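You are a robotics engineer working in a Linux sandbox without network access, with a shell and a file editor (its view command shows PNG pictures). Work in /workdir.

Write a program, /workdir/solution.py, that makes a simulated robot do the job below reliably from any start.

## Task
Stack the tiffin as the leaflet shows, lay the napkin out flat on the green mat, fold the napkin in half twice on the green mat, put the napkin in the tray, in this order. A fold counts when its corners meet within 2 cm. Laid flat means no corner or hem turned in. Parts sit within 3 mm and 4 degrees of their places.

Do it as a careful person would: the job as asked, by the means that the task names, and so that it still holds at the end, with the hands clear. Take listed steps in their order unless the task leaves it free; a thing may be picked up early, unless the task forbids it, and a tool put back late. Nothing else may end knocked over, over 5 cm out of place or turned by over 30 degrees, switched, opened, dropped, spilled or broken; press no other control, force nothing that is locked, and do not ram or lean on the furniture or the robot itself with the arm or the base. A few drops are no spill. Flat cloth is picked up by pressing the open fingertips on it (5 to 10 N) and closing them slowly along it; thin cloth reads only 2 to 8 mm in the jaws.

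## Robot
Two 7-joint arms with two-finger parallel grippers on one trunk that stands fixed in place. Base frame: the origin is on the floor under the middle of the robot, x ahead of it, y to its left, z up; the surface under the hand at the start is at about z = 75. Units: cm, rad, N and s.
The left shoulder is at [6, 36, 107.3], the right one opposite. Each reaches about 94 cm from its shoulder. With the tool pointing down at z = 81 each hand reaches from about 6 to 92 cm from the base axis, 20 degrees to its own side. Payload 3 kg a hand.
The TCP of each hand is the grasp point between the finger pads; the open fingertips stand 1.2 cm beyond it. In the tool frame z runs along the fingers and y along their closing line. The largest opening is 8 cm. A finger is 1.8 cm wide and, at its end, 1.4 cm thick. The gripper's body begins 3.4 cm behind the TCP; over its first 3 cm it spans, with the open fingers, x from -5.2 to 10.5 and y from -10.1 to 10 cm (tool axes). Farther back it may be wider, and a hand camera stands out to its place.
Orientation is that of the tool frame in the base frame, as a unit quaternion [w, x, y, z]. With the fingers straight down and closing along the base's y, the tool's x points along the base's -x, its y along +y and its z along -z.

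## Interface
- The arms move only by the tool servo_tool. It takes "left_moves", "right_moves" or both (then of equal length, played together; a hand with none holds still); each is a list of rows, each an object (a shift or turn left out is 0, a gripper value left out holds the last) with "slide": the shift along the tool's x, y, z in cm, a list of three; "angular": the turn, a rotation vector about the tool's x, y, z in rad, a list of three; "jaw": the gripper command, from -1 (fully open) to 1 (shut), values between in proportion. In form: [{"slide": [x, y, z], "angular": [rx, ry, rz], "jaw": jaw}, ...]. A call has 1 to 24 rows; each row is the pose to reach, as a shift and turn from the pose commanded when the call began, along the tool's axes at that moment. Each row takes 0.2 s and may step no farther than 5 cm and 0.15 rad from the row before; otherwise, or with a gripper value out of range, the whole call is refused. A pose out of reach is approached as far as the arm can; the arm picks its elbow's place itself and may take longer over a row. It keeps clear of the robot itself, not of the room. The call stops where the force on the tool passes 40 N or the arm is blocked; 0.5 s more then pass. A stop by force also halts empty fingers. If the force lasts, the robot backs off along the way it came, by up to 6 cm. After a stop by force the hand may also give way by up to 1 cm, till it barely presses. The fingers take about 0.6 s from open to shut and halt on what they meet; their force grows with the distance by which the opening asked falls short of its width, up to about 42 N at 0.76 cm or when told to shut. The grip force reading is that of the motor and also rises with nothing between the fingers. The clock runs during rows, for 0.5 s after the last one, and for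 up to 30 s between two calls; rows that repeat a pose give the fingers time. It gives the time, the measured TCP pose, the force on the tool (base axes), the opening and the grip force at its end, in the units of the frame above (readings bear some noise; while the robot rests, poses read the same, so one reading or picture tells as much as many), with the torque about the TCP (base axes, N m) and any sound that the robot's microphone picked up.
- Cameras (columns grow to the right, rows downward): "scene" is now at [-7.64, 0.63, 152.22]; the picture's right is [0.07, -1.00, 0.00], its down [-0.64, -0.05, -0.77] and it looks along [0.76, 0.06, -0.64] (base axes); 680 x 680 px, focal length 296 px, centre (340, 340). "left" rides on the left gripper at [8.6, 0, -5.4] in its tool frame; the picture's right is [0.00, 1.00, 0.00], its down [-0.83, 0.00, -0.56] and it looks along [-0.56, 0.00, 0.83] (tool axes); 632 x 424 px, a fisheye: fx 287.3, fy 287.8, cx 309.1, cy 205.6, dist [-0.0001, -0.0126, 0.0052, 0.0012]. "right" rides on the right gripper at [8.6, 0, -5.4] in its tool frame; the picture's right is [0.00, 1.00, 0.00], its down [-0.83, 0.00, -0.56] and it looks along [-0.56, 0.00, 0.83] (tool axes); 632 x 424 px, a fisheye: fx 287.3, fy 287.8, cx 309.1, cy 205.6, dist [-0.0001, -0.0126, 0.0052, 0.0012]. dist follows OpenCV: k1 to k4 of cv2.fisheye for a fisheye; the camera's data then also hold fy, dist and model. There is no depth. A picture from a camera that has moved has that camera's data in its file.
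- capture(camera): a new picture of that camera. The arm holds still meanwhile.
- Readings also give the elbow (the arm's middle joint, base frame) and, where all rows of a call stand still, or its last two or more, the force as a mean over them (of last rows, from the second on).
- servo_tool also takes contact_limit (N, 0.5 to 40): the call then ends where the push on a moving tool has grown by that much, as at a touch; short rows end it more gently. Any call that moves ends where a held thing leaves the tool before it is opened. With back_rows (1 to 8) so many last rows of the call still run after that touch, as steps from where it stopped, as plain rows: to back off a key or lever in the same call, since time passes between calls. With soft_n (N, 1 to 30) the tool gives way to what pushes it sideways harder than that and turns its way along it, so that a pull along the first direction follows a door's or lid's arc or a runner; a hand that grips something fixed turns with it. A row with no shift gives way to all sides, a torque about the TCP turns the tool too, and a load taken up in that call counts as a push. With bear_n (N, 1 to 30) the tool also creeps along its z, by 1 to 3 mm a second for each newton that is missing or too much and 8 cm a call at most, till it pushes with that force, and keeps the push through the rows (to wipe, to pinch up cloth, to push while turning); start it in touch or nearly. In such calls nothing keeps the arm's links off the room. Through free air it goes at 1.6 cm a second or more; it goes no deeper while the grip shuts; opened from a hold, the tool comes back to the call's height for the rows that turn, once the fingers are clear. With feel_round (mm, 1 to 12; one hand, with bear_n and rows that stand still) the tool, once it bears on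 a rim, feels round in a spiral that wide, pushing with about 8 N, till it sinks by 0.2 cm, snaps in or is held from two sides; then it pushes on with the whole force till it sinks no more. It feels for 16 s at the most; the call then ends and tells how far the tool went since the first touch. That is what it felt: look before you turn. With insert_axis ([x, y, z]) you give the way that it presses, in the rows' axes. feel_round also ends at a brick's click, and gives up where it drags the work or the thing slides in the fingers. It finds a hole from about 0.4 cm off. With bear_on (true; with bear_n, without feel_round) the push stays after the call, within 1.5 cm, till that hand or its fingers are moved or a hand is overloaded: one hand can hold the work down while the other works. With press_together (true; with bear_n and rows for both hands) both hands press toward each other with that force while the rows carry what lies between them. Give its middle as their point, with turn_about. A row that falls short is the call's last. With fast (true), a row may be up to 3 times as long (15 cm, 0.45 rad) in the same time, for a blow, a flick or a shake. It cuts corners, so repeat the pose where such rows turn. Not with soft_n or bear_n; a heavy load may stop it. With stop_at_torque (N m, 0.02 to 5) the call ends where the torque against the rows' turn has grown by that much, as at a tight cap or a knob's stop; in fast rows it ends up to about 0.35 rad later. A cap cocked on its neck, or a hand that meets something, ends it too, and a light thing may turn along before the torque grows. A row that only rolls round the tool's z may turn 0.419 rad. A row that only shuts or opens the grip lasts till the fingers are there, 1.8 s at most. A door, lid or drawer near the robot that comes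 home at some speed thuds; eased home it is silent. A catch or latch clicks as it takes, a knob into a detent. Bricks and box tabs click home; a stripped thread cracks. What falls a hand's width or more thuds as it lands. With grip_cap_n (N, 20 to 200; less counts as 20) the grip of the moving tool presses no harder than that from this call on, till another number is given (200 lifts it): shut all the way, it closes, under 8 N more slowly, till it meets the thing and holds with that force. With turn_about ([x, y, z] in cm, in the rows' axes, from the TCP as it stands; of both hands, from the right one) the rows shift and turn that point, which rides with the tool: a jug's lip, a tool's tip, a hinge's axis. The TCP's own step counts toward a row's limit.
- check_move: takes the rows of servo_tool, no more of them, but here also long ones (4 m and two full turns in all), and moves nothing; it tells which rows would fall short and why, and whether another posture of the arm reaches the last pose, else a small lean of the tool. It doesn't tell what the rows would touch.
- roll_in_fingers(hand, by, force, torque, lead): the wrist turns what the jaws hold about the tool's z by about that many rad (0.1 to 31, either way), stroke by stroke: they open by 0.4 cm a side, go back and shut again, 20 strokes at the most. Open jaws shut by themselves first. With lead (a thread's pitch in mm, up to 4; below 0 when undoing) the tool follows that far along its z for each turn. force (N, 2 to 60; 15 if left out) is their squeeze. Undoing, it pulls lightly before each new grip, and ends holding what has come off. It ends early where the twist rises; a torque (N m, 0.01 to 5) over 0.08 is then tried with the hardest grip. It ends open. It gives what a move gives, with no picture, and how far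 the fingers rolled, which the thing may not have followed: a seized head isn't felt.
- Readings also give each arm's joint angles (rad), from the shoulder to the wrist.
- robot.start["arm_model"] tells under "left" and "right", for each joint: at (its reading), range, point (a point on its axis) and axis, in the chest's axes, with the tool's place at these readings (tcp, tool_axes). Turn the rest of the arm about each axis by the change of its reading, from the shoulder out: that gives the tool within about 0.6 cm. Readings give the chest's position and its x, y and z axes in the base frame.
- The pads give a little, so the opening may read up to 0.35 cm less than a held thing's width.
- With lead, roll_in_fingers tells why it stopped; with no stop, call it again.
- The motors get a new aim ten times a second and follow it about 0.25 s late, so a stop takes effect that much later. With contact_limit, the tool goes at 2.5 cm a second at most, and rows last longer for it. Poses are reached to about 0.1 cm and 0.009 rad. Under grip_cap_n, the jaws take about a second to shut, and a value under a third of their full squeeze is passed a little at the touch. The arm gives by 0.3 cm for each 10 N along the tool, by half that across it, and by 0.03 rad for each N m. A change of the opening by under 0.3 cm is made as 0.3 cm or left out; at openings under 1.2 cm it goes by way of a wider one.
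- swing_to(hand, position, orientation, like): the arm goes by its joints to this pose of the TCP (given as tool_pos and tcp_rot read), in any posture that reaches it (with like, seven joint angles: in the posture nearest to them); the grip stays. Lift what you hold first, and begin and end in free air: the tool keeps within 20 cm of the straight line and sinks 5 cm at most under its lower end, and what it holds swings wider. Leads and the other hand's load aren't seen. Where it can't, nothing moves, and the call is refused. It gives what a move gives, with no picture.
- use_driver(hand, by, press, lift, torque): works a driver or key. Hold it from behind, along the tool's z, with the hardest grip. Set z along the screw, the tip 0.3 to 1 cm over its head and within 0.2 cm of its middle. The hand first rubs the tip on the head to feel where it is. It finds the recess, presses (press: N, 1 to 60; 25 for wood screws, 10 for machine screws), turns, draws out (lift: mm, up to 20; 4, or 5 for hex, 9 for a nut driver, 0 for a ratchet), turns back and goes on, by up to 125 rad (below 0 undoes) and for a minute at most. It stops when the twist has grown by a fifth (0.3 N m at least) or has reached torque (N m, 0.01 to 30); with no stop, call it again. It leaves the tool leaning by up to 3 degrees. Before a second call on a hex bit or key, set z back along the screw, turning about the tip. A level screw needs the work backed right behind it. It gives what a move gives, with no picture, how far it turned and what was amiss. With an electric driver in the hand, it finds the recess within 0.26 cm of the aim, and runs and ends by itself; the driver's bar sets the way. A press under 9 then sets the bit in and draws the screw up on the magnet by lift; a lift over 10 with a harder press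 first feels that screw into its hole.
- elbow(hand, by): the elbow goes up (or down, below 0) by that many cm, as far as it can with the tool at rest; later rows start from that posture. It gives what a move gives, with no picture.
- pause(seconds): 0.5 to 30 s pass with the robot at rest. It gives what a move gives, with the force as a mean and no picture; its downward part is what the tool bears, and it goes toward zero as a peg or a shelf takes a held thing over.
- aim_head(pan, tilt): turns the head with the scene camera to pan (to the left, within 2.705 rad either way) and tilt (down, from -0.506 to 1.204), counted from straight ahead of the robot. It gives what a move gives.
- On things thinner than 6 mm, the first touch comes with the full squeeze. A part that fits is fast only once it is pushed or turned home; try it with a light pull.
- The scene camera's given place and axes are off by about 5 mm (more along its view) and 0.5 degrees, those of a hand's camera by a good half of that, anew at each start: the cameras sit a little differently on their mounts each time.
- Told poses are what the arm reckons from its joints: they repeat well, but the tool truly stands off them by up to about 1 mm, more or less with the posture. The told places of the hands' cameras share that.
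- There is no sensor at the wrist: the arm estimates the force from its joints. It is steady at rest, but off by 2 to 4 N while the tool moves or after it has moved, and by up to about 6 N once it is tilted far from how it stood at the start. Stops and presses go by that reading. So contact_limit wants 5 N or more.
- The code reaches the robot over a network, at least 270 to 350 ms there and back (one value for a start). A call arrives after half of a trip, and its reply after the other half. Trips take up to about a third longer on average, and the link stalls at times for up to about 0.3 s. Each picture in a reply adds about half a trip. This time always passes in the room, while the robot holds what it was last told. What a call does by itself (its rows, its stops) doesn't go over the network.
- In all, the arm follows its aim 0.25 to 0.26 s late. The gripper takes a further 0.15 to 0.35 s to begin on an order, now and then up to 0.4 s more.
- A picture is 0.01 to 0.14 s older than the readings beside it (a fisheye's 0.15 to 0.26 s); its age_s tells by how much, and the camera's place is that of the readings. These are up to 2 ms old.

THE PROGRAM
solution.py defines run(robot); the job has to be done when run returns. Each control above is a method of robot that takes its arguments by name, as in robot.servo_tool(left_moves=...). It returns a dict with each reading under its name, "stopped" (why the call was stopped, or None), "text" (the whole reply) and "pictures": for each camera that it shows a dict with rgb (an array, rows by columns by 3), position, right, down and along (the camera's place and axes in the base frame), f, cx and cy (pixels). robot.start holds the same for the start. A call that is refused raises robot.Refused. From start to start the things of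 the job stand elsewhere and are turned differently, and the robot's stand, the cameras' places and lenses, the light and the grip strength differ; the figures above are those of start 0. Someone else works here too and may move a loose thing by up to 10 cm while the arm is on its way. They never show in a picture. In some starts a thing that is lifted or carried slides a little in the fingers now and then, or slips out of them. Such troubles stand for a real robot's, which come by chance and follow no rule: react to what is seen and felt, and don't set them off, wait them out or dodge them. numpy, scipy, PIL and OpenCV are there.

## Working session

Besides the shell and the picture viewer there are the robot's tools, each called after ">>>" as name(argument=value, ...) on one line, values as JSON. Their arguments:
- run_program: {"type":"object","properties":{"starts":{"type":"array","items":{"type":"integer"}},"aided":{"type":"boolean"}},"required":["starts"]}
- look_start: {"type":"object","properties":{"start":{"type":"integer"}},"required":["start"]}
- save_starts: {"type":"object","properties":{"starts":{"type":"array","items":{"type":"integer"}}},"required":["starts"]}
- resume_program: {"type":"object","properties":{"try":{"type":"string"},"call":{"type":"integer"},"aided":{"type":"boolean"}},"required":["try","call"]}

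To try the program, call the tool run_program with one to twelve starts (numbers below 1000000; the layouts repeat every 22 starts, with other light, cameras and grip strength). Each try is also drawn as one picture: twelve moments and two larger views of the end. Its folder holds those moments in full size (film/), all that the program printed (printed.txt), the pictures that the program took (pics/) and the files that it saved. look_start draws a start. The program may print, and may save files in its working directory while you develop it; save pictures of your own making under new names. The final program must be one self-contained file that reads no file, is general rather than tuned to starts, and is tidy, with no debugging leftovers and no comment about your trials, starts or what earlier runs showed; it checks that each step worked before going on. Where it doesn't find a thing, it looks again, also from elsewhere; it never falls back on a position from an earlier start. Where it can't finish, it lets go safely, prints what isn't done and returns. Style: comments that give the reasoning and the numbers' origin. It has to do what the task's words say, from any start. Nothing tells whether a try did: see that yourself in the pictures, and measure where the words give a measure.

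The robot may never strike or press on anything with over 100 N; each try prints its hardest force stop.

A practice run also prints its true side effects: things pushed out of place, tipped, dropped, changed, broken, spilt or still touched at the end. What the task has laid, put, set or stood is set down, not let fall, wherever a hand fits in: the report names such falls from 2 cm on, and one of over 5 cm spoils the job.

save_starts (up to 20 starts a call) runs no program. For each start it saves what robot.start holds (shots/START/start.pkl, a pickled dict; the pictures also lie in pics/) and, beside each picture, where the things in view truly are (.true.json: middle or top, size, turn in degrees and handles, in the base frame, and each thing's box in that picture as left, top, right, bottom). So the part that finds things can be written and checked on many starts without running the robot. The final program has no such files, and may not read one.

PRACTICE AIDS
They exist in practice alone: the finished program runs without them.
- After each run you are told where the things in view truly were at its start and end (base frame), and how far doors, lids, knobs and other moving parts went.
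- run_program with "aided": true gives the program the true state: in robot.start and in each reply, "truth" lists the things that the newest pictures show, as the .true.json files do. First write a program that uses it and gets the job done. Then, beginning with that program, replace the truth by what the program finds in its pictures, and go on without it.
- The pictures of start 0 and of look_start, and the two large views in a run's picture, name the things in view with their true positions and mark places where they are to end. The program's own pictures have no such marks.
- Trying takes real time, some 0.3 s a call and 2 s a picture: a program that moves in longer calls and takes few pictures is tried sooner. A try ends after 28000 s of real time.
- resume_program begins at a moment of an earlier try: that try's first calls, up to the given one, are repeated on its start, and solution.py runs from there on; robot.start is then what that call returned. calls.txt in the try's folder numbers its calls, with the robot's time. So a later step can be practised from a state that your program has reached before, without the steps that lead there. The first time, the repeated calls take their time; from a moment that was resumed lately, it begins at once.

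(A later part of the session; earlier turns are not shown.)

```bash
cd /workdir; ls; wc -l src/*.py dev/*.py; cat src/h_napkin.py
```

```text
dev
pics
runs
shots
solution.py
src
start0
v
   159 src/a_core.py
   225 src/b_camera.py
    69 src/c_find.py
   131 src/d_cell.py
   241 src/e_tiffin.py
   196 src/f_sight.py
   248 src/g_cloth.py
   420 src/h_napkin.py
    76 dev/aid.py
   144 dev/base.py
    19 dev/brief.py
    40 dev/cam.py
    15 dev/crop.py
    47 dev/dbg.py
    27 dev/e1.py
    47 dev/e2.py
    27 dev/e3.py
    23 dev/e4.py
    59 dev/e5.py
    24 dev/e6.py
    22 dev/e7.py
    24 dev/e8.py
    13 dev/e9.py
     8 dev/ed.py
    24 dev/folds.py
     3 dev/ids.py
    16 dev/last2.py
    19 dev/line.py
    21 dev/m2.py
    14 dev/m3.py
    19 dev/m4.py
    86 dev/mock.py
    63 dev/mockbase.py
    14 dev/mont.py
    88 dev/off.py
     9 dev/ov.py
   173 dev/prim.py
    14 dev/seq.py
    11 dev/t1.py
    16 dev/t10.py
    15 dev/t11.py
     5 dev/t12.py
     8 dev/t13.py
    15 dev/t14.py
     8 dev/t15.py
    13 dev/t16.py
    11 dev/t17.py
    22 dev/t2.py
    16 dev/t3.py
    13 dev/t4.py
    11 dev/t5.py
    25 dev/t6.py
    15 dev/t7.py
     8 dev/t8.py
    10 dev/t9.py
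    15 dev/tif.py
    13 dev/x1.py
   116 dev/x10.py
    16 dev/x11.py
    35 dev/x12.py
    14 dev/x2.py
    13 dev/x3.py
    21 dev/x4.py
    33 dev/x5.py
    34 dev/x6.py
    33 dev/x7.py
    69 dev/x8.py
     7 dev/x9.py
    17 dev/y1.py
    16 dev/y2.py
    10 dev/z.py
  3551 total


# ---------------------------------------------------------------- the napkin

class Napkin:
    """Lays the napkin flat, folds it twice and puts it in the tray. What goes wrong is begun anew."""

    def __init__(self, cell):
        self.cell, self.arms, self.fingers = cell, cell.arms, Fingers(cell)
        self.mat = cell.mat[:2]
        self.near_edge = self.mat[0] - cell.mat[3] / 2
        # The napkin's line on the mat, which leaves the hands room beside the tiffin.
        self.lane = self.mat[1] - 1.4
        self.place = None
        self.tray = None
        self.open_corner = self.mat     # where the napkin's corners were last meant to meet

    def finish(self):
        self.find_tray()
        for _ in range(8):
            flat = self.spread()
            strip = self.fold_across(flat)
            quarter = strip and self.fold_along(strip)
            if quarter and self.put_in_tray(quarter):
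                return
            self.fingers.put_down()
        raise GiveUp('the napkin does not stay folded')

    # ------------------------------------------------------------ looking

    def nearer(self, xy):
        return 'left' if xy[1] > 5 else 'right'

    def find_tray(self, hands=HANDS):
        places = ([self.tray[0]] if self.tray else []) + [self.mat + (-9, y) for y in (-33, -45, -22, 33)]
        for place in places:
            hand = self.nearer(place) if len(hands) > 1 else hands[0]
            self.tray = find_tray(self.cell.look(hand, place, 32, back=6), place)
            if self.tray is not None:
                rim = box_points((-10.2, 10.2), (-10.2, 10.2), (TRAY_RIM, TRAY_RIM), (15, 15, 1))
                rim = rim[np.abs(rim[:, :2]).max(1) > 10]
                self.cell.obstacles['tray'] = turned(rim, self.tray[1]) + lifted(self.tray[0], 0.0)
                return
        raise GiveUp('the tray is not to be seen')

    def look(self, z=CLOTH):
        """A sight of the whole napkin: where it was last, else anywhere on the table."""
        places = [self.place] * (self.place is not None) \
            + [self.mat + shift for shift in ((14, -34), (0, 0), (-22, 0), (-12, -36), (10, 34), (-22, 30))]
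        for place in places:
            hand = self.nearer(place)
            for turn in (0.0, 0.7, -0.7):
                sight = Sight(self.cell.look(hand, place, 32, turn - 0.7 * azimuth(hand, place), 7), place, z)
                if not sight.found:
                    break
                if sight.whole and dist(sight.centre, place) < 9:
                    self.place = sight.centre
                    return sight
                place = sight.centre
        raise GiveUp('the napkin is not to be seen')

    # ------------------------------------------------------------ laying it flat

    def spread(self):
        """Works on the napkin till it lies flat on the mat, and gives its square."""
        turned_over = False
        for _ in range(14):
            sight = self.look()
            _, turn, size = bounding_box(sight.border)
            folded = sight.area > 0.8 * size.prod() and size.min() < 17.0
            wide = sight.area > 0.52 * NAPKIN ** 2 and not folded
            if wide:
                square = Square(sight)
                if turned_over and square.fit > 0.75 and square.gaps.max() < 7.0 and self.on_mat(square, 1.5):
                    sight, square = self.smooth(sight, square)
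                if self.is_flat(square) and self.on_mat(square, 0.5):
                    return square
            turned_over = wide and self.turn_over(sight)
            unfolded = folded and size[1] > 24.0 and abs(turn) < 0.3 and self.unfold(Quad(sight.border))
            if not (turned_over or unfolded):
                self.open_up(self.look() if wide else sight, folded)
            self.fingers.put_down()
        raise GiveUp('the napkin does not come to lie flat')

    def take_corner(self, sight, folded):
        """Takes the best corner in reach: by its looks, by how far it sticks out and how near it is. Gives the hand, or None.

        Of a folded napkin it pinches only the top layer, by its open corner.
        """
        def order(tip):
            if folded:
                return dist(tip.place, self.open_corner)
            return 0.02 * tip.place[0] - tip.likeness - 0.04 * dist(tip.place, sight.centre)

        for hand, tip in itertools.product(('right', 'left'), sorted(sight.tips(), key=order)):
            pin, z = (tip.place - tip.out * 8.5, CLOTH + 0.4) if folded else (tip.place - tip.out * 4.5, CLOTH)
            plan = self.fingers.stance([hand], tip.out, lambda stance: [by_pad(stance, pin, z, tip.out, w) for w in (5.4, 0.0)], 5.4)
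            if plan:
                print('tip', hand, tip, folded)
                taken = self.fingers.gather({hand: by_pad(plan[1], pin, z, tip.out, 5.4)}, 5.4, {hand: tip.out * (folded - 1)})
                return hand if taken else None
        raise GiveUp('the napkin is out of reach')

    def trail(self):
        """Hangs the napkin from the right hand and trails it out from the mat towards that arm's shoulder."""
        arms, y = self.arms, max(self.mat[1] - 14.0, -16.5)     # farther right the left hand doesn't reach its tail
        end = np.array([max(self.near_edge - 13.0, 6.0 + math.sqrt(max(46.0 ** 2 - (y + 36.0) ** 2, 0.0))), y])
        yaw, way = 0.6, heading(0.6)
        self.place = end + way * 17.0
        here, start = arms.at['right'], within_reach('right', end + way * 34.0, TABLE + 37.0, yaw)
        return arms.go('right', within_reach('right', here[:2], TABLE + 20.0, here[3]),
                       within_reach('right', here[:2] + 0.2 * (start[:2] - here[:2]), start[2], here[3]),
                       start, start, start, step=3.5) \
            and arms.go('right', within_reach('right', end + way * 31.0, TABLE + 27.0, yaw),
                        pose(end + way * 15.0, TABLE + 12.0, yaw), pose(end, TABLE + 3.8, yaw), step=2.5) \
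            and arms.holds('right')

    def look_past(self, hand):
        """A sight of the napkin while the other hand holds it."""
        view = self.place + ((0, 8) if hand == 'left' else (-2, -13))
        return Sight(self.cell.look(hand, view, 31, -0.5 * azimuth(hand, self.place), 7), self.place)

    def take_second(self, hand, sight, tips, top_layer):
        """Takes the first of these corners that there is room at, while the other hand holds on.

        A pad that sweeps in from outside takes all the layers, one that starts on the cloth only the top one.
        """
        holder = self.arms.at[OTHER[hand]]
        print('tips', sight.area, [(dist(t.place, holder[:2]), t.likeness) for t in tips])
        for tip in tips:
            line = unit(tip.place - holder[:2])
            if dist(tip.place, holder[:2]) < 18.5 or not 0.2 < bearing(line * SIDE[hand]) < 2.0:
                continue
            out = across(line) * np.sign(across(line) @ (tip.place - sight.centre))
            edge, back = (edge_in_lane(sight.border, tip.place - line * 2.4, way, 0.5) for way in (out, -out))
            span = np.clip(dist(edge, back) - 1.2, 3.0, 5.4 if top_layer else 4.5)
            opening = span + (-0.4 if top_layer else 0.9)
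            upright = paired(hand, edge - out * span, CLOTH, out, opening)
            away = by_pad(pose((0, 0), 0, upright[3], line * -0.25), edge - out * span, CLOTH, out, opening)
            for p, room in ((upright, 4.5), (away, 3.0)):
                if hands_gap(p, holder) > room and reaches(hand, p) and self.cell.clearance(p, opening) > 0.3:
                    print('second', tip, p, span)
                    # Straight from above, the right hand would meet the left forearm.
                    return self.fingers.gather({hand: p}, opening, {hand: out if top_layer else -out},
                                               line * 7.0 * (hand == 'right'))
        return False

    def open_up(self, sight, folded):
        """Opens a crumpled napkin.

        Trailed by one corner it shows a second, mostly the opposite one. Stretched between these it
        lies down as a triangle, whose apex is a neighbour of both.
        """
        arms = self.arms
        if not (self.take_corner(sight, folded) == 'right' and self.trail()):
            return
        sight = self.look_past('left')
        # The next corner along a hem is about 24 from the fingers.
        tips = sorted(sight.tips(), key=lambda tip: 0.05 * abs(dist(tip.place, arms.at['right'][:2]) - 24.0) - tip.likeness)
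        ends = self.take_second('left', sight, tips, False) and self.lay_by_two(self.mat + (5.5, -3.5), NAPKIN - 4.5)
        if not ends:
            return
        self.release({'right': ends['right']}, 3.0)
        # The left hand holds on, turned and leaning so as to leave room at the apex.
        arms.go('left', shifted(arms.at['left'], AHEAD * 3.0, MAT + 3.0),
                pose(ends['left'] + AHEAD * 3.5, MAT + 3.0, 1.1, heading(1.1) * -0.12), step=1.5)
        sight = self.look_past('right')
        # Of two apexes the left one is the better: no layer lies across its hem, to hang over it afterwards.
        tips = sorted((tip for tip in sight.tips() if tip.out[0] < -0.6 and dist(tip.place, arms.at['left'][:2]) < 27.5),
                      key=lambda tip: -tip.place @ heading(2.6))
        if sight.area < 0.57 * NAPKIN ** 2 and self.take_second('right', sight, tips, True):
            self.release(self.lay_by_two(self.mat + (7.0, -3.5), NAPKIN - 4.5), 4.3)

    def lay_by_two(self, middle, hang, most=30.0):
        """Stretches what the hands hold and lays it towards the leaflet, till they stand either side of `middle`.

        Gives {hand: place}.
        """
        left = np.array([middle[0], self.mat[1] + 10.0])        # the left hand's body then just passes the tiffin
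        span = min(self.fingers.hang_up(left - AHEAD * (hang + 5.0), hang + 3.0, most), 26.0)
        left[1] = min(left[1], middle[1] + span / 2)
        self.place = left - (9.0, 11.5)
        return self.lay_pair({'left': left, 'right': left - LEFT * span}, hang)

    def lay_pair(self, ends, hang):
        def poses_at(back, height, pitch):
            low = {hand: paired(hand, end - AHEAD * back, MAT + height, AHEAD, 0.0, 0.33 * pitch) for hand, end in ends.items()}
            return low if height < 18 else {hand: aloft(hand, p[:2], p[2], p[3]) for hand, p in low.items()}

        return ends if self.fingers.lay(poses_at, hang) else {}

    def release(self, ends, run):
        if ends:
            self.fingers.sweep(lambda ahead, height, opening: {
                hand: paired(hand, end + AHEAD * ahead, MAT + height, AHEAD, opening, 0.35) for hand, end in ends.items()}, run, 3.5)

    def fit_together(self, poses, opening):
        return hands_gap(*poses.values()) > 3.0 and all(
            self.cell.clearance(p, opening) > 0.3 and stretch(hand, p) < 70.5 for hand, p in poses.items())

    def hem_grips(self, sight, corners):
        """({hand: pose} for taking the near hem at both ends, the left hand's distance from its corner), or None."""
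        line = unit(corners['left'] - corners['right'])
        out = across(line)
        for inset in (2.2, 3.4, 4.6):       # the left hand may need more room beside the tiffin
            spots = {'left': corners['left'] - line * inset, 'right': corners['right'] + line * 2.2}
            poses = {hand: paired(hand, edge_in_lane(sight.border, spot, out) - out * 4.5, CLOTH, out, 5.4)
                     for hand, spot in spots.items()}
            if self.fit_together(poses, 5.4):
                return poses, inset
        return None

    def draw_hem_out(self, sight):
        """Drags a corner of the near hem towards its place till the hem is long and free enough for two hands."""
        for last in (False, False, True):
            corners = {hand: sight.border[np.argmax(sight.border @ (-1, SIDE[hand]))] for hand in HANDS}
            grips, line = self.hem_grips(sight, corners), unit(corners['left'] - corners['right'])
            print('near', corners, bool(grips))
            if last or grips and dist(*corners.values()) > 23.5:
                break
            hand = min(HANDS, key=lambda hand: (corners[hand][1] - self.lane) * SIDE[hand])
            shift = (self.near_edge + 3.0, self.lane + SIDE[hand] * NAPKIN / 2) - corners[hand]
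            spot = corners[hand] - (line * SIDE[hand] + across(line)) * 1.7
            print('drag', hand, shift)
            if not any(self.fingers.drag(spot, unit(shift) * min(np.linalg.norm(shift), 10.0) * share) for share in (1.0, 0.75, 0.5)):
                break
            sight = self.look()
        return grips

    def turn_over(self, sight):
        """Takes the near hem at both ends, lets the napkin hang and lays it on the mat, other side up.

        So the hem that was held ends folded back on top, where a stroke turns it out; laid with the same
        side up, it would be tucked under. False if the hands don't fit.
        """
        span, fingers, grips = 4.5, self.fingers, self.draw_hem_out(sight)
        if grips is None:
            return False
        poses, inset = grips
        if fingers.gather(poses, span + 0.9, {hand: across(heading(p[3])) * -1 for hand, p in poses.items()}):
            middle = np.array([self.near_edge + 1.0 + NAPKIN - span, self.lane + (2.2 - inset) / 2])
            ends = self.lay_by_two(middle, NAPKIN - span, NAPKIN - 2.0 - inset)
            self.release(ends, 4.8)
            if ends:
                fingers.open_on(lambda opening: {hand: paired(hand, end + AHEAD * (span - 10.0), CLOTH, AHEAD, opening, SKIM)
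                                                 for hand, end in ends.items()}, 0.0, 8.0)
        return True

    def unfold(self, strip):
        """Opens a fold that came out uneven: a pinch takes only the top layer. False if the hands don't fit."""
        poses = self.middle_pinch(strip, 5.2, CLOTH + 0.2)
        if not self.fit_together(poses, 5.2):
            return False
        if self.fingers.gather(poses, 5.2, {hand: np.zeros(2) for hand in HANDS}):
            self.release(self.lay_by_two(self.mat + (6.0, -2.0), 20.0, NAPKIN - 4.4), 1.0)
        return True

    def on_mat(self, shape, leeway):
        offsets = turned(lifted(shape.corners - self.mat, 0.0), -self.cell.mat[2])[:, :2]
        return np.all(np.abs(offsets) < self.cell.mat[3:] / 2 + leeway)

    LIMITS = (1.2, 1.5)

    def is_flat(self, square):
        return square.gaps[::14].max() < self.LIMITS[0] and square.gaps.max() < self.LIMITS[1] and square.excess < 1.0 and square.fit > 0.88

    def smooth(self, sight, square):
        """Strokes turned-in corners and hems out, each as long as that helps. Those turned under it can't get at."""
        tried = []
        for _ in range(4):
            print('square', sight.area, square.fit, square.excess, square.gaps.reshape(4, -1).max(1), square.gaps[::14], square.gaps.sum())
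            done = []
            for k in np.argsort(-square.gaps)[:np.sum(square.gaps >= self.LIMITS[0])]:
                foot, gap = square.feet[k], square.gaps[k]
                fresh = all(dist(foot, other) > 7.0 or gap < before - 0.8 for other, before in tried)
                if fresh and len(done) < 5 and all(dist(foot, other) > 7.0 for other, _ in done) and self.stroke_out(square, k):
                    done.append((foot, gap))
            if not done:
                break
            tried += done
            sight = self.look()
            square = Square(sight)
            if self.is_flat(square):
                break
        print('square', sight.area, square.fit, square.excess, square.gaps.reshape(4, -1).max(1), square.gaps[::14], square.gaps.sum())
        return sight, square

    def stroke_out(self, square, k):
        """Strokes towards the k-th point of the hems, as squarely as there is room for."""
        foot, gap, corner = square.feet[k], square.gaps[k], (k + 2) // 14 % 4
        at_corner = (k + 2) % 14 < 5 and square.gaps[14 * corner] > 0.7 * gap or k % 14 == 0
        if at_corner:
            foot, gap = square.feet[14 * corner], square.gaps[14 * corner]
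        out = unit((square.corners[corner] if at_corner else square.on_side(k // 14, 0.5)) - square.centre)
        print('stroke', k, gap, foot, out)
        # A flap reaches as far inside the fold as the hem is missing outside it.
        return any(self.fingers.stroke(foot - out * gap - way * np.clip(8.0 - 2 * gap, 2.4, 7.0), way, 0.0, 8.0, SKIM)
                   for way in (heading(bearing(out) + aside) for aside in (0.0, 0.35, -0.35, 0.7, -0.7)))

    # ------------------------------------------------------------ folding

    @staticmethod
    def middle_pinch(shape, opening, z):
        """{hand: pose} astride the line between the middles of the left and the right side, 2.3 inside its ends."""
        spots = {'left': shape.on_side(3, 0.5), 'right': shape.on_side(1, 0.5)}
        line = unit(spots['left'] - spots['right'])
        return {hand: paired(hand, spot - line * SIDE[hand] * 2.3 + across(line) * opening / 2, z, -across(line), opening)
                for hand, spot in spots.items()}

    PINCH, FOLD, CARRY = 3.6, (4.7, 5.0, 5.8, 0.035), (4.5, -1)

    def fold_across(self, flat):
        """Pinches the middle line up at both its ends and lays the hanging halves down together."""
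        poses = self.middle_pinch(flat, self.PINCH, CLOTH)
        span = dist(poses['left'][:2], poses['right'][:2])
        if not self.fingers.gather(poses, self.PINCH, {hand: np.zeros(2) for hand in HANDS}):
            return None
        x = self.mat[0] + 9.0
        ends = {hand: np.array([x, self.lane + SIDE[hand] * span / 2]) for hand in HANDS}
        self.place = np.array([x - 4.5, self.lane])
        if not self.lay_pair(ends, NAPKIN / 2 - 2.6):
            return None
        self.release(ends, 1.0)
        for y in (-6.8, 6.8):
            self.fingers.dab(np.array([x + 1.5, self.lane + y]), LEFT, 5.4, CLOTH + 0.1, AHEAD * 0.8)
        strip = Quad(self.look(CLOTH + 0.3).border)
        print('strip', strip.corners.ravel(), strip.lengths, strip.gaps, strip.excess)
        even = strip.lengths[1::2].max() < 13.7 and np.all(np.abs(strip.lengths[::2] - 26.8) < 1.3)
        return strip if even and strip.gaps.max() < 1.3 and strip.excess < 1.1 else None

    def fold_along(self, strip):
        """Turns the left half of the strip over like a page, and strokes out the end that was held."""
        fingers, arms, (span, run, inset, dip) = self.fingers, self.arms, self.FOLD

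        def lane(inset):
            return strip.on_side(3, 1 - inset / strip.lengths[3]), strip.on_side(1, inset / strip.lengths[1])

        start, end = lane(inset)
        way = unit(end - start)
        source, target = start + way * span, end - way * (span + 0.9)

        def poses(stance):
            return [by_pad(stance, source, CLOTH, -way, span + 0.9, -dip), by_pad(stance, target + way * run, MAT + 1.8, way, 4.5, 0.35)]

        hand, stance = fingers.stance(HANDS, way, poses, span + 0.9) or (None, None)
        print('fold_along', hand, stance)
        if hand is None or not fingers.gather({hand: poses(stance)[0]}, span + 0.9, {hand: way}):
            return None
        path = [by_pad(stance, source + (target - source) * share, MAT + height, way, 0.0, 0.33 * pitch)
                for share, height, pitch in ((0.03, 2, 0), (0.25, 7, 0.2), (0.65, 7, 0.8), (0.92, 3.5, 1), (1, 2, 1))]
        if not (arms.go(hand, *path, step=1.5) and arms.holds(hand)):
            return None
        fingers.sweep(lambda ahead, height, opening: {
            hand: by_pad(stance, target + way * ahead, MAT + 0.4 + height, way, opening, 0.35)}, run)
        self.place, self.open_corner = end - way * 7.0, strip.corners[1]
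        for inset in (2.3, 10.0):
            fingers.stroke(lane(inset)[1] - way * 8.3, way, 0.0, 8.0, SKIM, CLOTH + 0.4)
        fingers.dab(end - way * 11.7, across(way), 7.0, CLOTH + 0.4, way * 0.3)
        quarter = Quad(self.look(CLOTH + 0.6).border)
        print('quarter', quarter.corners.ravel(), quarter.lengths, quarter.gaps, quarter.excess)
        return quarter if self.is_quarter(quarter) else None

    @staticmethod
    def is_quarter(quad):
        return 11.8 < quad.lengths.min() and quad.lengths.max() < 14.0 and quad.gaps.max() < 1.1 and quad.excess < 0.9

    # ------------------------------------------------------------ into the tray

    def put_in_tray(self, quarter):
        """Carries the folded napkin by its open side, so that its layers can't part, and lays it in the tray."""
        fingers, arms, (inset, same_side) = self.fingers, self.arms, self.CARRY
        self.find_tray()
        if inset:
            span, edge, out = 4.5, quarter.on_side(1, inset / quarter.lengths[1]), quarter.out[1]
        else:
            span, edge, out = 5.5, quarter.corners[1], unit(quarter.out[0] + quarter.out[1])
        pin = edge - out * span

        def poses(stance):
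            return [by_pad(stance, pin, CLOTH + 0.3, out, span + 0.9, -0.075)]

        hand, stance = fingers.stance(['right'], out, poses, span + 0.9) or fingers.stance(['left'], out, poses, span + 0.9) or (None, None)
        print('carry', hand, stance)
        if hand is None or not fingers.gather({hand: poses(stance)[0]}, span + 0.9, {hand: -out}):
            return False
        middle, turn = self.tray[0], nearest_turn(self.tray[1] - bearing(quarter.out[1]), 0.0, PI / 2)
        way, upright = heading(bearing(out) + turn) * same_side, pose((0, 0), 0, stance[3] + turn)
        hang = ((pin - quarter.border) @ out).max()
        end = middle + way * ((pin - quarter.centre) @ out - 0.8 * (same_side < 0)) \
            + across(way) * same_side * 0.6 * ((pin - quarter.centre) @ across(out))
        path = [by_pad(upright, end - way * back, TRAY_FLOOR + 0.4 + height, way, 0.0, 0.25 * pitch) for back, height, pitch in (
            (hang + 1.2, hang + 5.0, 0.0), (hang + 1.2, hang + 1.0, 0.0), (0.5 * hang + 1.5, 0.8 * hang, 0.4),
            (0.15 * hang + 1.0, 0.45 * hang, 0.8), (0.0, 1.3, 1.0))]
        here = arms.at[hand]
        if not (arms.go(hand, within_reach(hand, here[:2] - out * 2.0, here[2] + 6.0, here[3]), within_reach(hand, here[:2] - out * 6.0, path[0][2], here[3]), step=1.5)
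                and arms.go(hand, path[0], path[0], path[0], step=2.5) and arms.holds(hand)):
            return False
        self.peek('hanging')
        self.place = middle
        self.open_corner = middle + way * 6.5 + across(way) * same_side * -6.5
        if not (arms.go(hand, *path[1:], step=1.2) and arms.holds(hand)):
            return False
        self.peek('laid')
        if same_side > 0:
            arms.jaws([hand], 1.5, 3.0, 3.0, 3.0)
            arms.rise([hand], TABLE + 8, step=1.5)
            self.peek('released')
            fingers.dab(end + way * 1.0, across(way), 5.0, TRAY_FLOOR + 0.6, way * 0.0)
        else:
            fingers.sweep(lambda ahead, height, opening: {
                hand: by_pad(upright, end + way * ahead, TRAY_FLOOR + 0.5 + height, way, opening, 0.25)}, 4.5, 3.0)
            fingers.stroke(self.open_corner - way * 9.0 + across(way) * same_side * 2.3, way, 0.0, 7.6, SKIM, TRAY_FLOOR + 0.55)
        self.find_tray()
        laid = Quad(self.look(TRAY_FLOOR + 0.8).border)
        print('laid', laid.corners.ravel(), laid.lengths, laid.gaps, laid.excess, self.tray)
        inside = turned(lifted(laid.border - self.tray[0], 0.0), -self.tray[1])[:, :2]
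        return self.is_quarter(laid) and np.abs(inside).max() < TRAY / 2 - 0.6

    def peek(self, tag):
        pass
```

```bash
cd /workdir; cat src/g_cloth.py
```

```text
# ---------------------------------------------------------------- handling cloth

AHEAD, LEFT = np.array([1.0, 0.0]), np.array([0.0, 1.0])
CLOTH = MAT + 0.15      # the height of fingertips that press on the napkin
SKIM = 0.028            # with this pitch one pad bears, and the other stands 1 to 2.5 mm higher


def by_pad(stance, spot, z, way, opening=0.0, pitch=0.0):
    """The pose that puts the tip of one pad at (spot, z) and the other pad `opening` farther along `way`.

    The stance gives the yaw and a lean across the closing line; a pitch leans the fingers along `way`.
    """
    p = pose(spot, z + 0.9 * np.linalg.norm(stance[4:]), stance[3], stance[4:] + way * pitch)
    _, y, fingers = tool_axes(p).T
    p[:3] += y * np.sign(y[:2] @ way) * opening / 2 - fingers * 1.2
    return p


def leaning(hand, yaw, poses, most=0.55):
    """The stance at this yaw that leans the least, yet reaches all of `poses(stance)` or comes nearest to it.

    It leans across the closing line, so that both pads stay on the surface. Towards the camera it can
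    lean by 0.28 only before that meets the table.
    """
    stance = pose((0, 0), 0, yaw)
    side = np.sign(heading(yaw) @ heading(azimuth(hand, poses(stance)[-1])))
    for lean in np.arange(0.0, min(most, 0.28 if side > 0 else most) + 0.01, 0.04):
        stance = pose((0, 0), 0, yaw, heading(yaw) * side * lean)
        if all(stretch(hand, p) < 70.0 for p in poses(stance)):
            break
    return stance


def within_reach(hand, xy, z, yaw):
    """A pose in free air, leaning away from the shoulder as far as the arm needs it."""
    for lean in np.arange(0.0, 0.8, 0.05):
        p = pose(xy, z, yaw, heading(azimuth(hand, xy)) * lean)
        if stretch(hand, p) < 69.5:
            break
    return p


def aloft(hand, xy, z, yaw):
    """A pose for holding the napkin up. Near the robot the fingers lean back; else the upper arm would, and turn over."""
    for lean in np.arange(0.0, 0.56, 0.05):
        p = pose(xy, z, yaw, AHEAD * -lean)
        if stretch(hand, p) > 46.0:
            break
    return p if lean else within_reach(hand, xy, z, yaw)


def paired(hand, spot, z, way, opening=0.0, pitch=0.0):
    """A pose for working with both hands side by side, closing along `way`.

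    Both cameras point to the right, away from the tiffin; near the robot the left wrist doesn't get quite round.
    """
    yaw = nearest_turn(bearing(way) + PI / 2, PI / 2, PI)
    if hand == 'left':
        yaw = min(yaw, azimuth(hand, spot) + 2.0)

    def poses(stance):
        return [by_pad(stance, spot, z, way, opening, pitch)]

    return poses(leaning(hand, yaw, poses))[0]


class Fingers:
    """Takes, lays and smooths cloth."""

    def __init__(self, cell):
        self.cell, self.arms = cell, cell.arms

    def stance(self, hands, way, poses, opening, ignore=()):
        """(hand, stance) that does best at closing along `way` in all of `poses(stance)`, or None."""
        best, best_merit = None, -math.inf
        busy = min(hands, key=lambda hand: abs(self.arms.at[hand][1]))
        for hand, half_turns in itertools.product(hands, range(-2, 3)):
            yaw = nearest_turn(bearing(way) + PI / 2, 0, PI) + half_turns * PI
            leans = [pose((0, 0), 0, yaw, heading(yaw) * lean) for lean in (-0.3, -0.15, 0.15, 0.28)]
            # Near its shoulder the forearm hangs almost straight down; a lean would make the wrist flip.
            for stance in [leaning(hand, yaw, poses)] + leans * (stretch(hand, poses(leans[1])[0]) > 45):
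                if all(reaches(hand, p) for p in poses(stance)):
                    gap = min(self.cell.clearance(p, opening, ignore) for p in poses(stance))
                    merit = min(gap, 1.2) - 4 * np.linalg.norm(stance[4:]) - 0.1 * abs(yaw - self.arms.at[hand][3]) \
                        - 0.9 * (hand != busy)
                    if gap > 0.3 and merit > best_merit:
                        best, best_merit = (hand, stance), merit
        return best

    def approach(self, over, opening, aside=(0.0, 0.0)):
        """Takes the hands to {hand: pose}, a little over the cloth: straight there if they are near, else from above.

        A single hand may come down so far aside, and cover the rest of its way low over the table.
        """
        arms, hand = self.arms, next(iter(over))
        if all(dist(arms.at[hand][:2], p[:2]) < 15 and abs(arms.at[hand][3] - p[3]) < 0.1 and arms.at[hand][2] < 85
               for hand, p in over.items()) and (len(over) > 1 or self.cell.out_of_the_way(OTHER[hand])):
            return arms.move({hand: [shifted(arms.at[hand], z=p[2]), p] for hand, p in over.items()}, opening=opening)
        if len(over) > 1:
            for hand in filter(self.cell.twisted, over):
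                self.cell.park(hand)
            return self.cell.fly(over, opening=opening)
        return self.cell.travel(hand, shifted(over[hand], aside), opening=opening) \
            and (not np.any(aside) or arms.go(hand, over[hand], step=3.0))

    def press(self, poses, opening, force, aside=(0.0, 0.0)):
        """Sets the fingertips down in {hand: pose} and bears on them. False if they don't get there."""
        arms, hands = self.arms, list(poses)
        if not self.approach({hand: shifted(p, z=p[2] + 5.0) for hand, p in poses.items()}, opening, aside):
            return False
        if arms.move({hand: [shifted(p, z=p[2] + 1.2)] for hand, p in poses.items()}, step=1.0, contact_limit=8):
            arms.touch(hands, min(p[2] for p in poses.values()) - 0.7)
        return all(arms.at[hand][2] < p[2] + 3.0 for hand, p in poses.items()) \
            and arms.jaws(hands, None, None, None, bear_n=force)

    def gather(self, poses, opening, drifts, aside=(0.0, 0.0)):
        """Presses the open fingers on the cloth and shuts them slowly. True if every hand then holds some.

        A hand follows its drift by half of what it closes: so the pad on that side stays where it is.
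        """
        arms = self.arms
        if not self.press(poses, opening, 7, aside):
            return False
        for _ in range(4):
            width = max(arms.width(hand) for hand in poses)
            widths = [*np.arange(width - 0.3, 1.3, -0.3)[:21], 0, 0, 0]
            if not arms.play({hand: [(shifted(arms.at[hand], drifts[hand] * (width - w) / 2 * (width > 1.3)), w) for w in widths]
                              for hand in poses}, bear_n=7):
                arms.jaws(poses, None, None, None, None, bear_n=7)      # a stop takes the push off
            elif max(arms.width(hand) for hand in poses) < 0.6:
                break
        return all(arms.holds(hand) and arms.width(hand) < 2.0 for hand in poses)

    def hang_up(self, left, height, most=30.0):
        """Lifts what both hands hold, takes the left hand to that place and the right one beside it, and draws
        the cloth taut, which undoes the creases between them. Gives their span."""
        arms = self.arms
        arms.move({hand: [within_reach(hand, arms.at[hand][:2], MAT + 8.0, arms.at[hand][3]),
                          aloft(hand, arms.at[hand][:2], MAT + height, arms.at[hand][3])] for hand in HANDS}, step=3.0)
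        start, line = dict(arms.at), arms.at['left'][:2] - arms.at['right'][:2]
        span, ways = max(np.linalg.norm(line), 19.5), {hand: [] for hand in HANDS}
        for share in (0.33, 0.67, 1.0):
            spot = start['left'][:2] + (left - start['left'][:2]) * share
            line_now = heading(bearing(line) + (PI / 2 - bearing(line)) * share) * span
            for hand, xy in zip(HANDS, (spot, spot - line_now)):
                yaw = start[hand][3] + (paired(hand, xy, MAT + height, AHEAD)[3] - start[hand][3]) * share
                ways[hand].append(aloft(hand, xy, MAT + height, yaw))
        arms.move(ways, step=3.0)
        # A hem is taut at about 23. A diagonal goes on giving, and past 30 the napkin narrows to a rope.
        slack = arms.go('right', shifted(arms.at['right'], LEFT * min(span - most, 0.0)), step=0.35, contact_limit=5)
        print('tight', span, dist(arms.at['left'][:2], arms.at['right'][:2]), arms.reply['left_wrist_force'], arms.reply['right_wrist_force'])
        return dist(arms.at['left'][:2], arms.at['right'][:2]) - 0.7 * (not slack)

    def let_go(self, hand):
        self.arms.jaws([hand], 2.5, 4.5, 4.5)
        self.arms.rise([hand], TABLE + 12, step=2.5)

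    def lay(self, poses_at, hang, run_up=5.0, landing=((3.0, 2.8, 0.9), (0.0, 1.3, 1.0))):
        """Lays what hangs `hang` below the fingertips, so that it trails out flat behind them.

        `poses_at(back, height, pitch)` gives {hand: pose} that far short of the end and over the surface.
        """
        arms = self.arms
        start = poses_at(hang + run_up, hang + 3.0, 0.0)
        arms.move({hand: [shifted(arms.at[hand], z=p[2]), p, p, p, p] for hand, p in start.items()}, step=2.5)
        path = [poses_at(*point) for point in ((hang + run_up - 1.0, hang + 1.0, 0.0), (0.57 * hang, 0.48 * hang, 0.6), *landing)]
        return all(arms.holds(hand) for hand in start) \
            and arms.move({hand: [poses[hand] for poses in path] for hand in start}, step=1.5) \
            and all(arms.holds(hand) for hand in start)

    def sweep(self, poses_at, run, opening=4.5):
        """Lets go of what has been laid and tips the pleat that was held forward, with the trailing pad.

        `poses_at(ahead, height, opening)` gives {hand: pose} with that pad so far on and over the surface.
        """
        arms = self.arms
        path = [(poses_at(0.0, 1.5, w), w) for w in (1.5, (1.5 + opening) / 2, opening, opening, opening)]
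        path += [(poses_at(ahead, 1.3, opening), None) for ahead in np.linspace(0, run, math.ceil(run / 0.8) + 1)[1:]]
        hands = list(path[0][0])
        arms.play({hand: [(poses[hand], w) for poses, w in path] for hand in hands})
        arms.touch(hands, min(arms.at[hand][2] for hand in hands) - 1.5)
        arms.jaws(hands, None, None, None, bear_n=6)
        lift = [poses_at(run - 0.3, 2.5, opening), poses_at(run - 2.0, 6.5, opening)]
        arms.move({hand: [poses[hand] for poses in lift] for hand in hands}, step=2.0)

    def open_on(self, poses_at, first, last):
        """Sets the fingertips down and opens them from one width to another; `poses_at(opening)` gives {hand: pose}."""
        arms, start = self.arms, poses_at(first)
        if not self.press(start, first, 6):
            return False
        # The jaws follow their orders two rows later than the arm, so the arm gets its own that much later.
        widths = [*np.arange(max(first + 0.5, 1.3), last, 0.5), last, last, last]
        path = [poses_at(late) for late in [first, first] + widths]
        arms.play({hand: [(arms.at[hand] + poses[hand] - p, w) for poses, w in zip(path, widths)]
                   for hand, p in start.items()}, bear_n=6)
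        arms.rise(start, max(p[2] for p in start.values()) + 4.3, step=1.5)
        return True

    def stroke(self, pin, way, first, last, pitch=0.0, z=CLOTH):
        """Pins the cloth with one pad and strokes it along `way` with the other, from one opening to another.

        Level, the stroking pad draws a pleat out. With a slight pitch it skims over flat cloth,
        so that it can't drag that along, and turns over only what lies folded back or stands up.
        """
        plan = self.stance(HANDS, way, lambda stance: [by_pad(stance, pin, z, way, w, pitch) for w in (first, last)], last)
        return bool(plan) and self.open_on(lambda w: {plan[0]: by_pad(plan[1], pin, z, way, w, pitch)}, first, last)

    def dab(self, spot, way, opening, z, slant):
        """Presses a fold down with both pads. They come in at a slant, so that it rolls outwards and not back."""
        def poses(stance):
            return [by_pad(stance, spot - way * opening / 2, z, way, opening)]

        plan = self.stance(HANDS, way, poses, opening)
        if plan:
            arms, hand, p = self.arms, plan[0], poses(plan[1])[0]
            if self.approach({hand: shifted(p, -slant, p[2] + 4.5)}, opening):
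                arms.go(hand, shifted(p, -slant, p[2] + 2.0), shifted(p, z=p[2] + 0.5), step=0.8)
                arms.touch([hand], p[2] - 1.0)
                arms.jaws([hand], None, None, None, bear_n=8)
                arms.rise([hand], p[2] + 4.5, step=1.5)

    def drag(self, spot, shift, z=CLOTH):
        """Bears on the cloth with the shut fingers and slides it along. False if no hand can."""
        for way in (AHEAD, LEFT, unit(AHEAD + LEFT), unit(AHEAD - LEFT)):
            def poses(stance):
                return [by_pad(stance, xy, z, way) for xy in (spot, spot + shift)]

            plan = self.stance(HANDS, way, poses, 0.0)
            if plan and self.press({plan[0]: poses(plan[1])[0]}, 0.0, 5):
                self.arms.go(plan[0], shifted(self.arms.at[plan[0]], shift), step=0.6, bear_n=5)
                self.arms.rise([plan[0]], z + 5.5, step=1.5, opening=1.5)
                return True
        return False

    def put_down(self, hands=HANDS):
        """Lowers whatever the hands hold to the mat, lets go and takes them out of the way."""
        arms = self.arms
        for hand in sorted(hands, key=arms.holds):
            if arms.holds(hand) and arms.at[hand][2] > TABLE + 8 and not arms.holds(OTHER[hand]) or \
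                    arms.holds(hand) and hand == 'left' and arms.at[hand][1] > self.cell.mat[1] + 12:
                low = pose(self.cell.mat[:2] - (12, 0), MAT + 3.0, azimuth(hand, self.cell.mat[:2]))
                arms.go(hand, within_reach(hand, arms.at[hand][:2], TABLE + 40, arms.at[hand][3]),
                        within_reach(hand, low[:2] + (12, 0), TABLE + 40, low[3]), low, step=3.0)
            if arms.holds(hand) or arms.at[hand][2] < TABLE + 8:
                self.let_go(hand)
            self.cell.park(hand)
```

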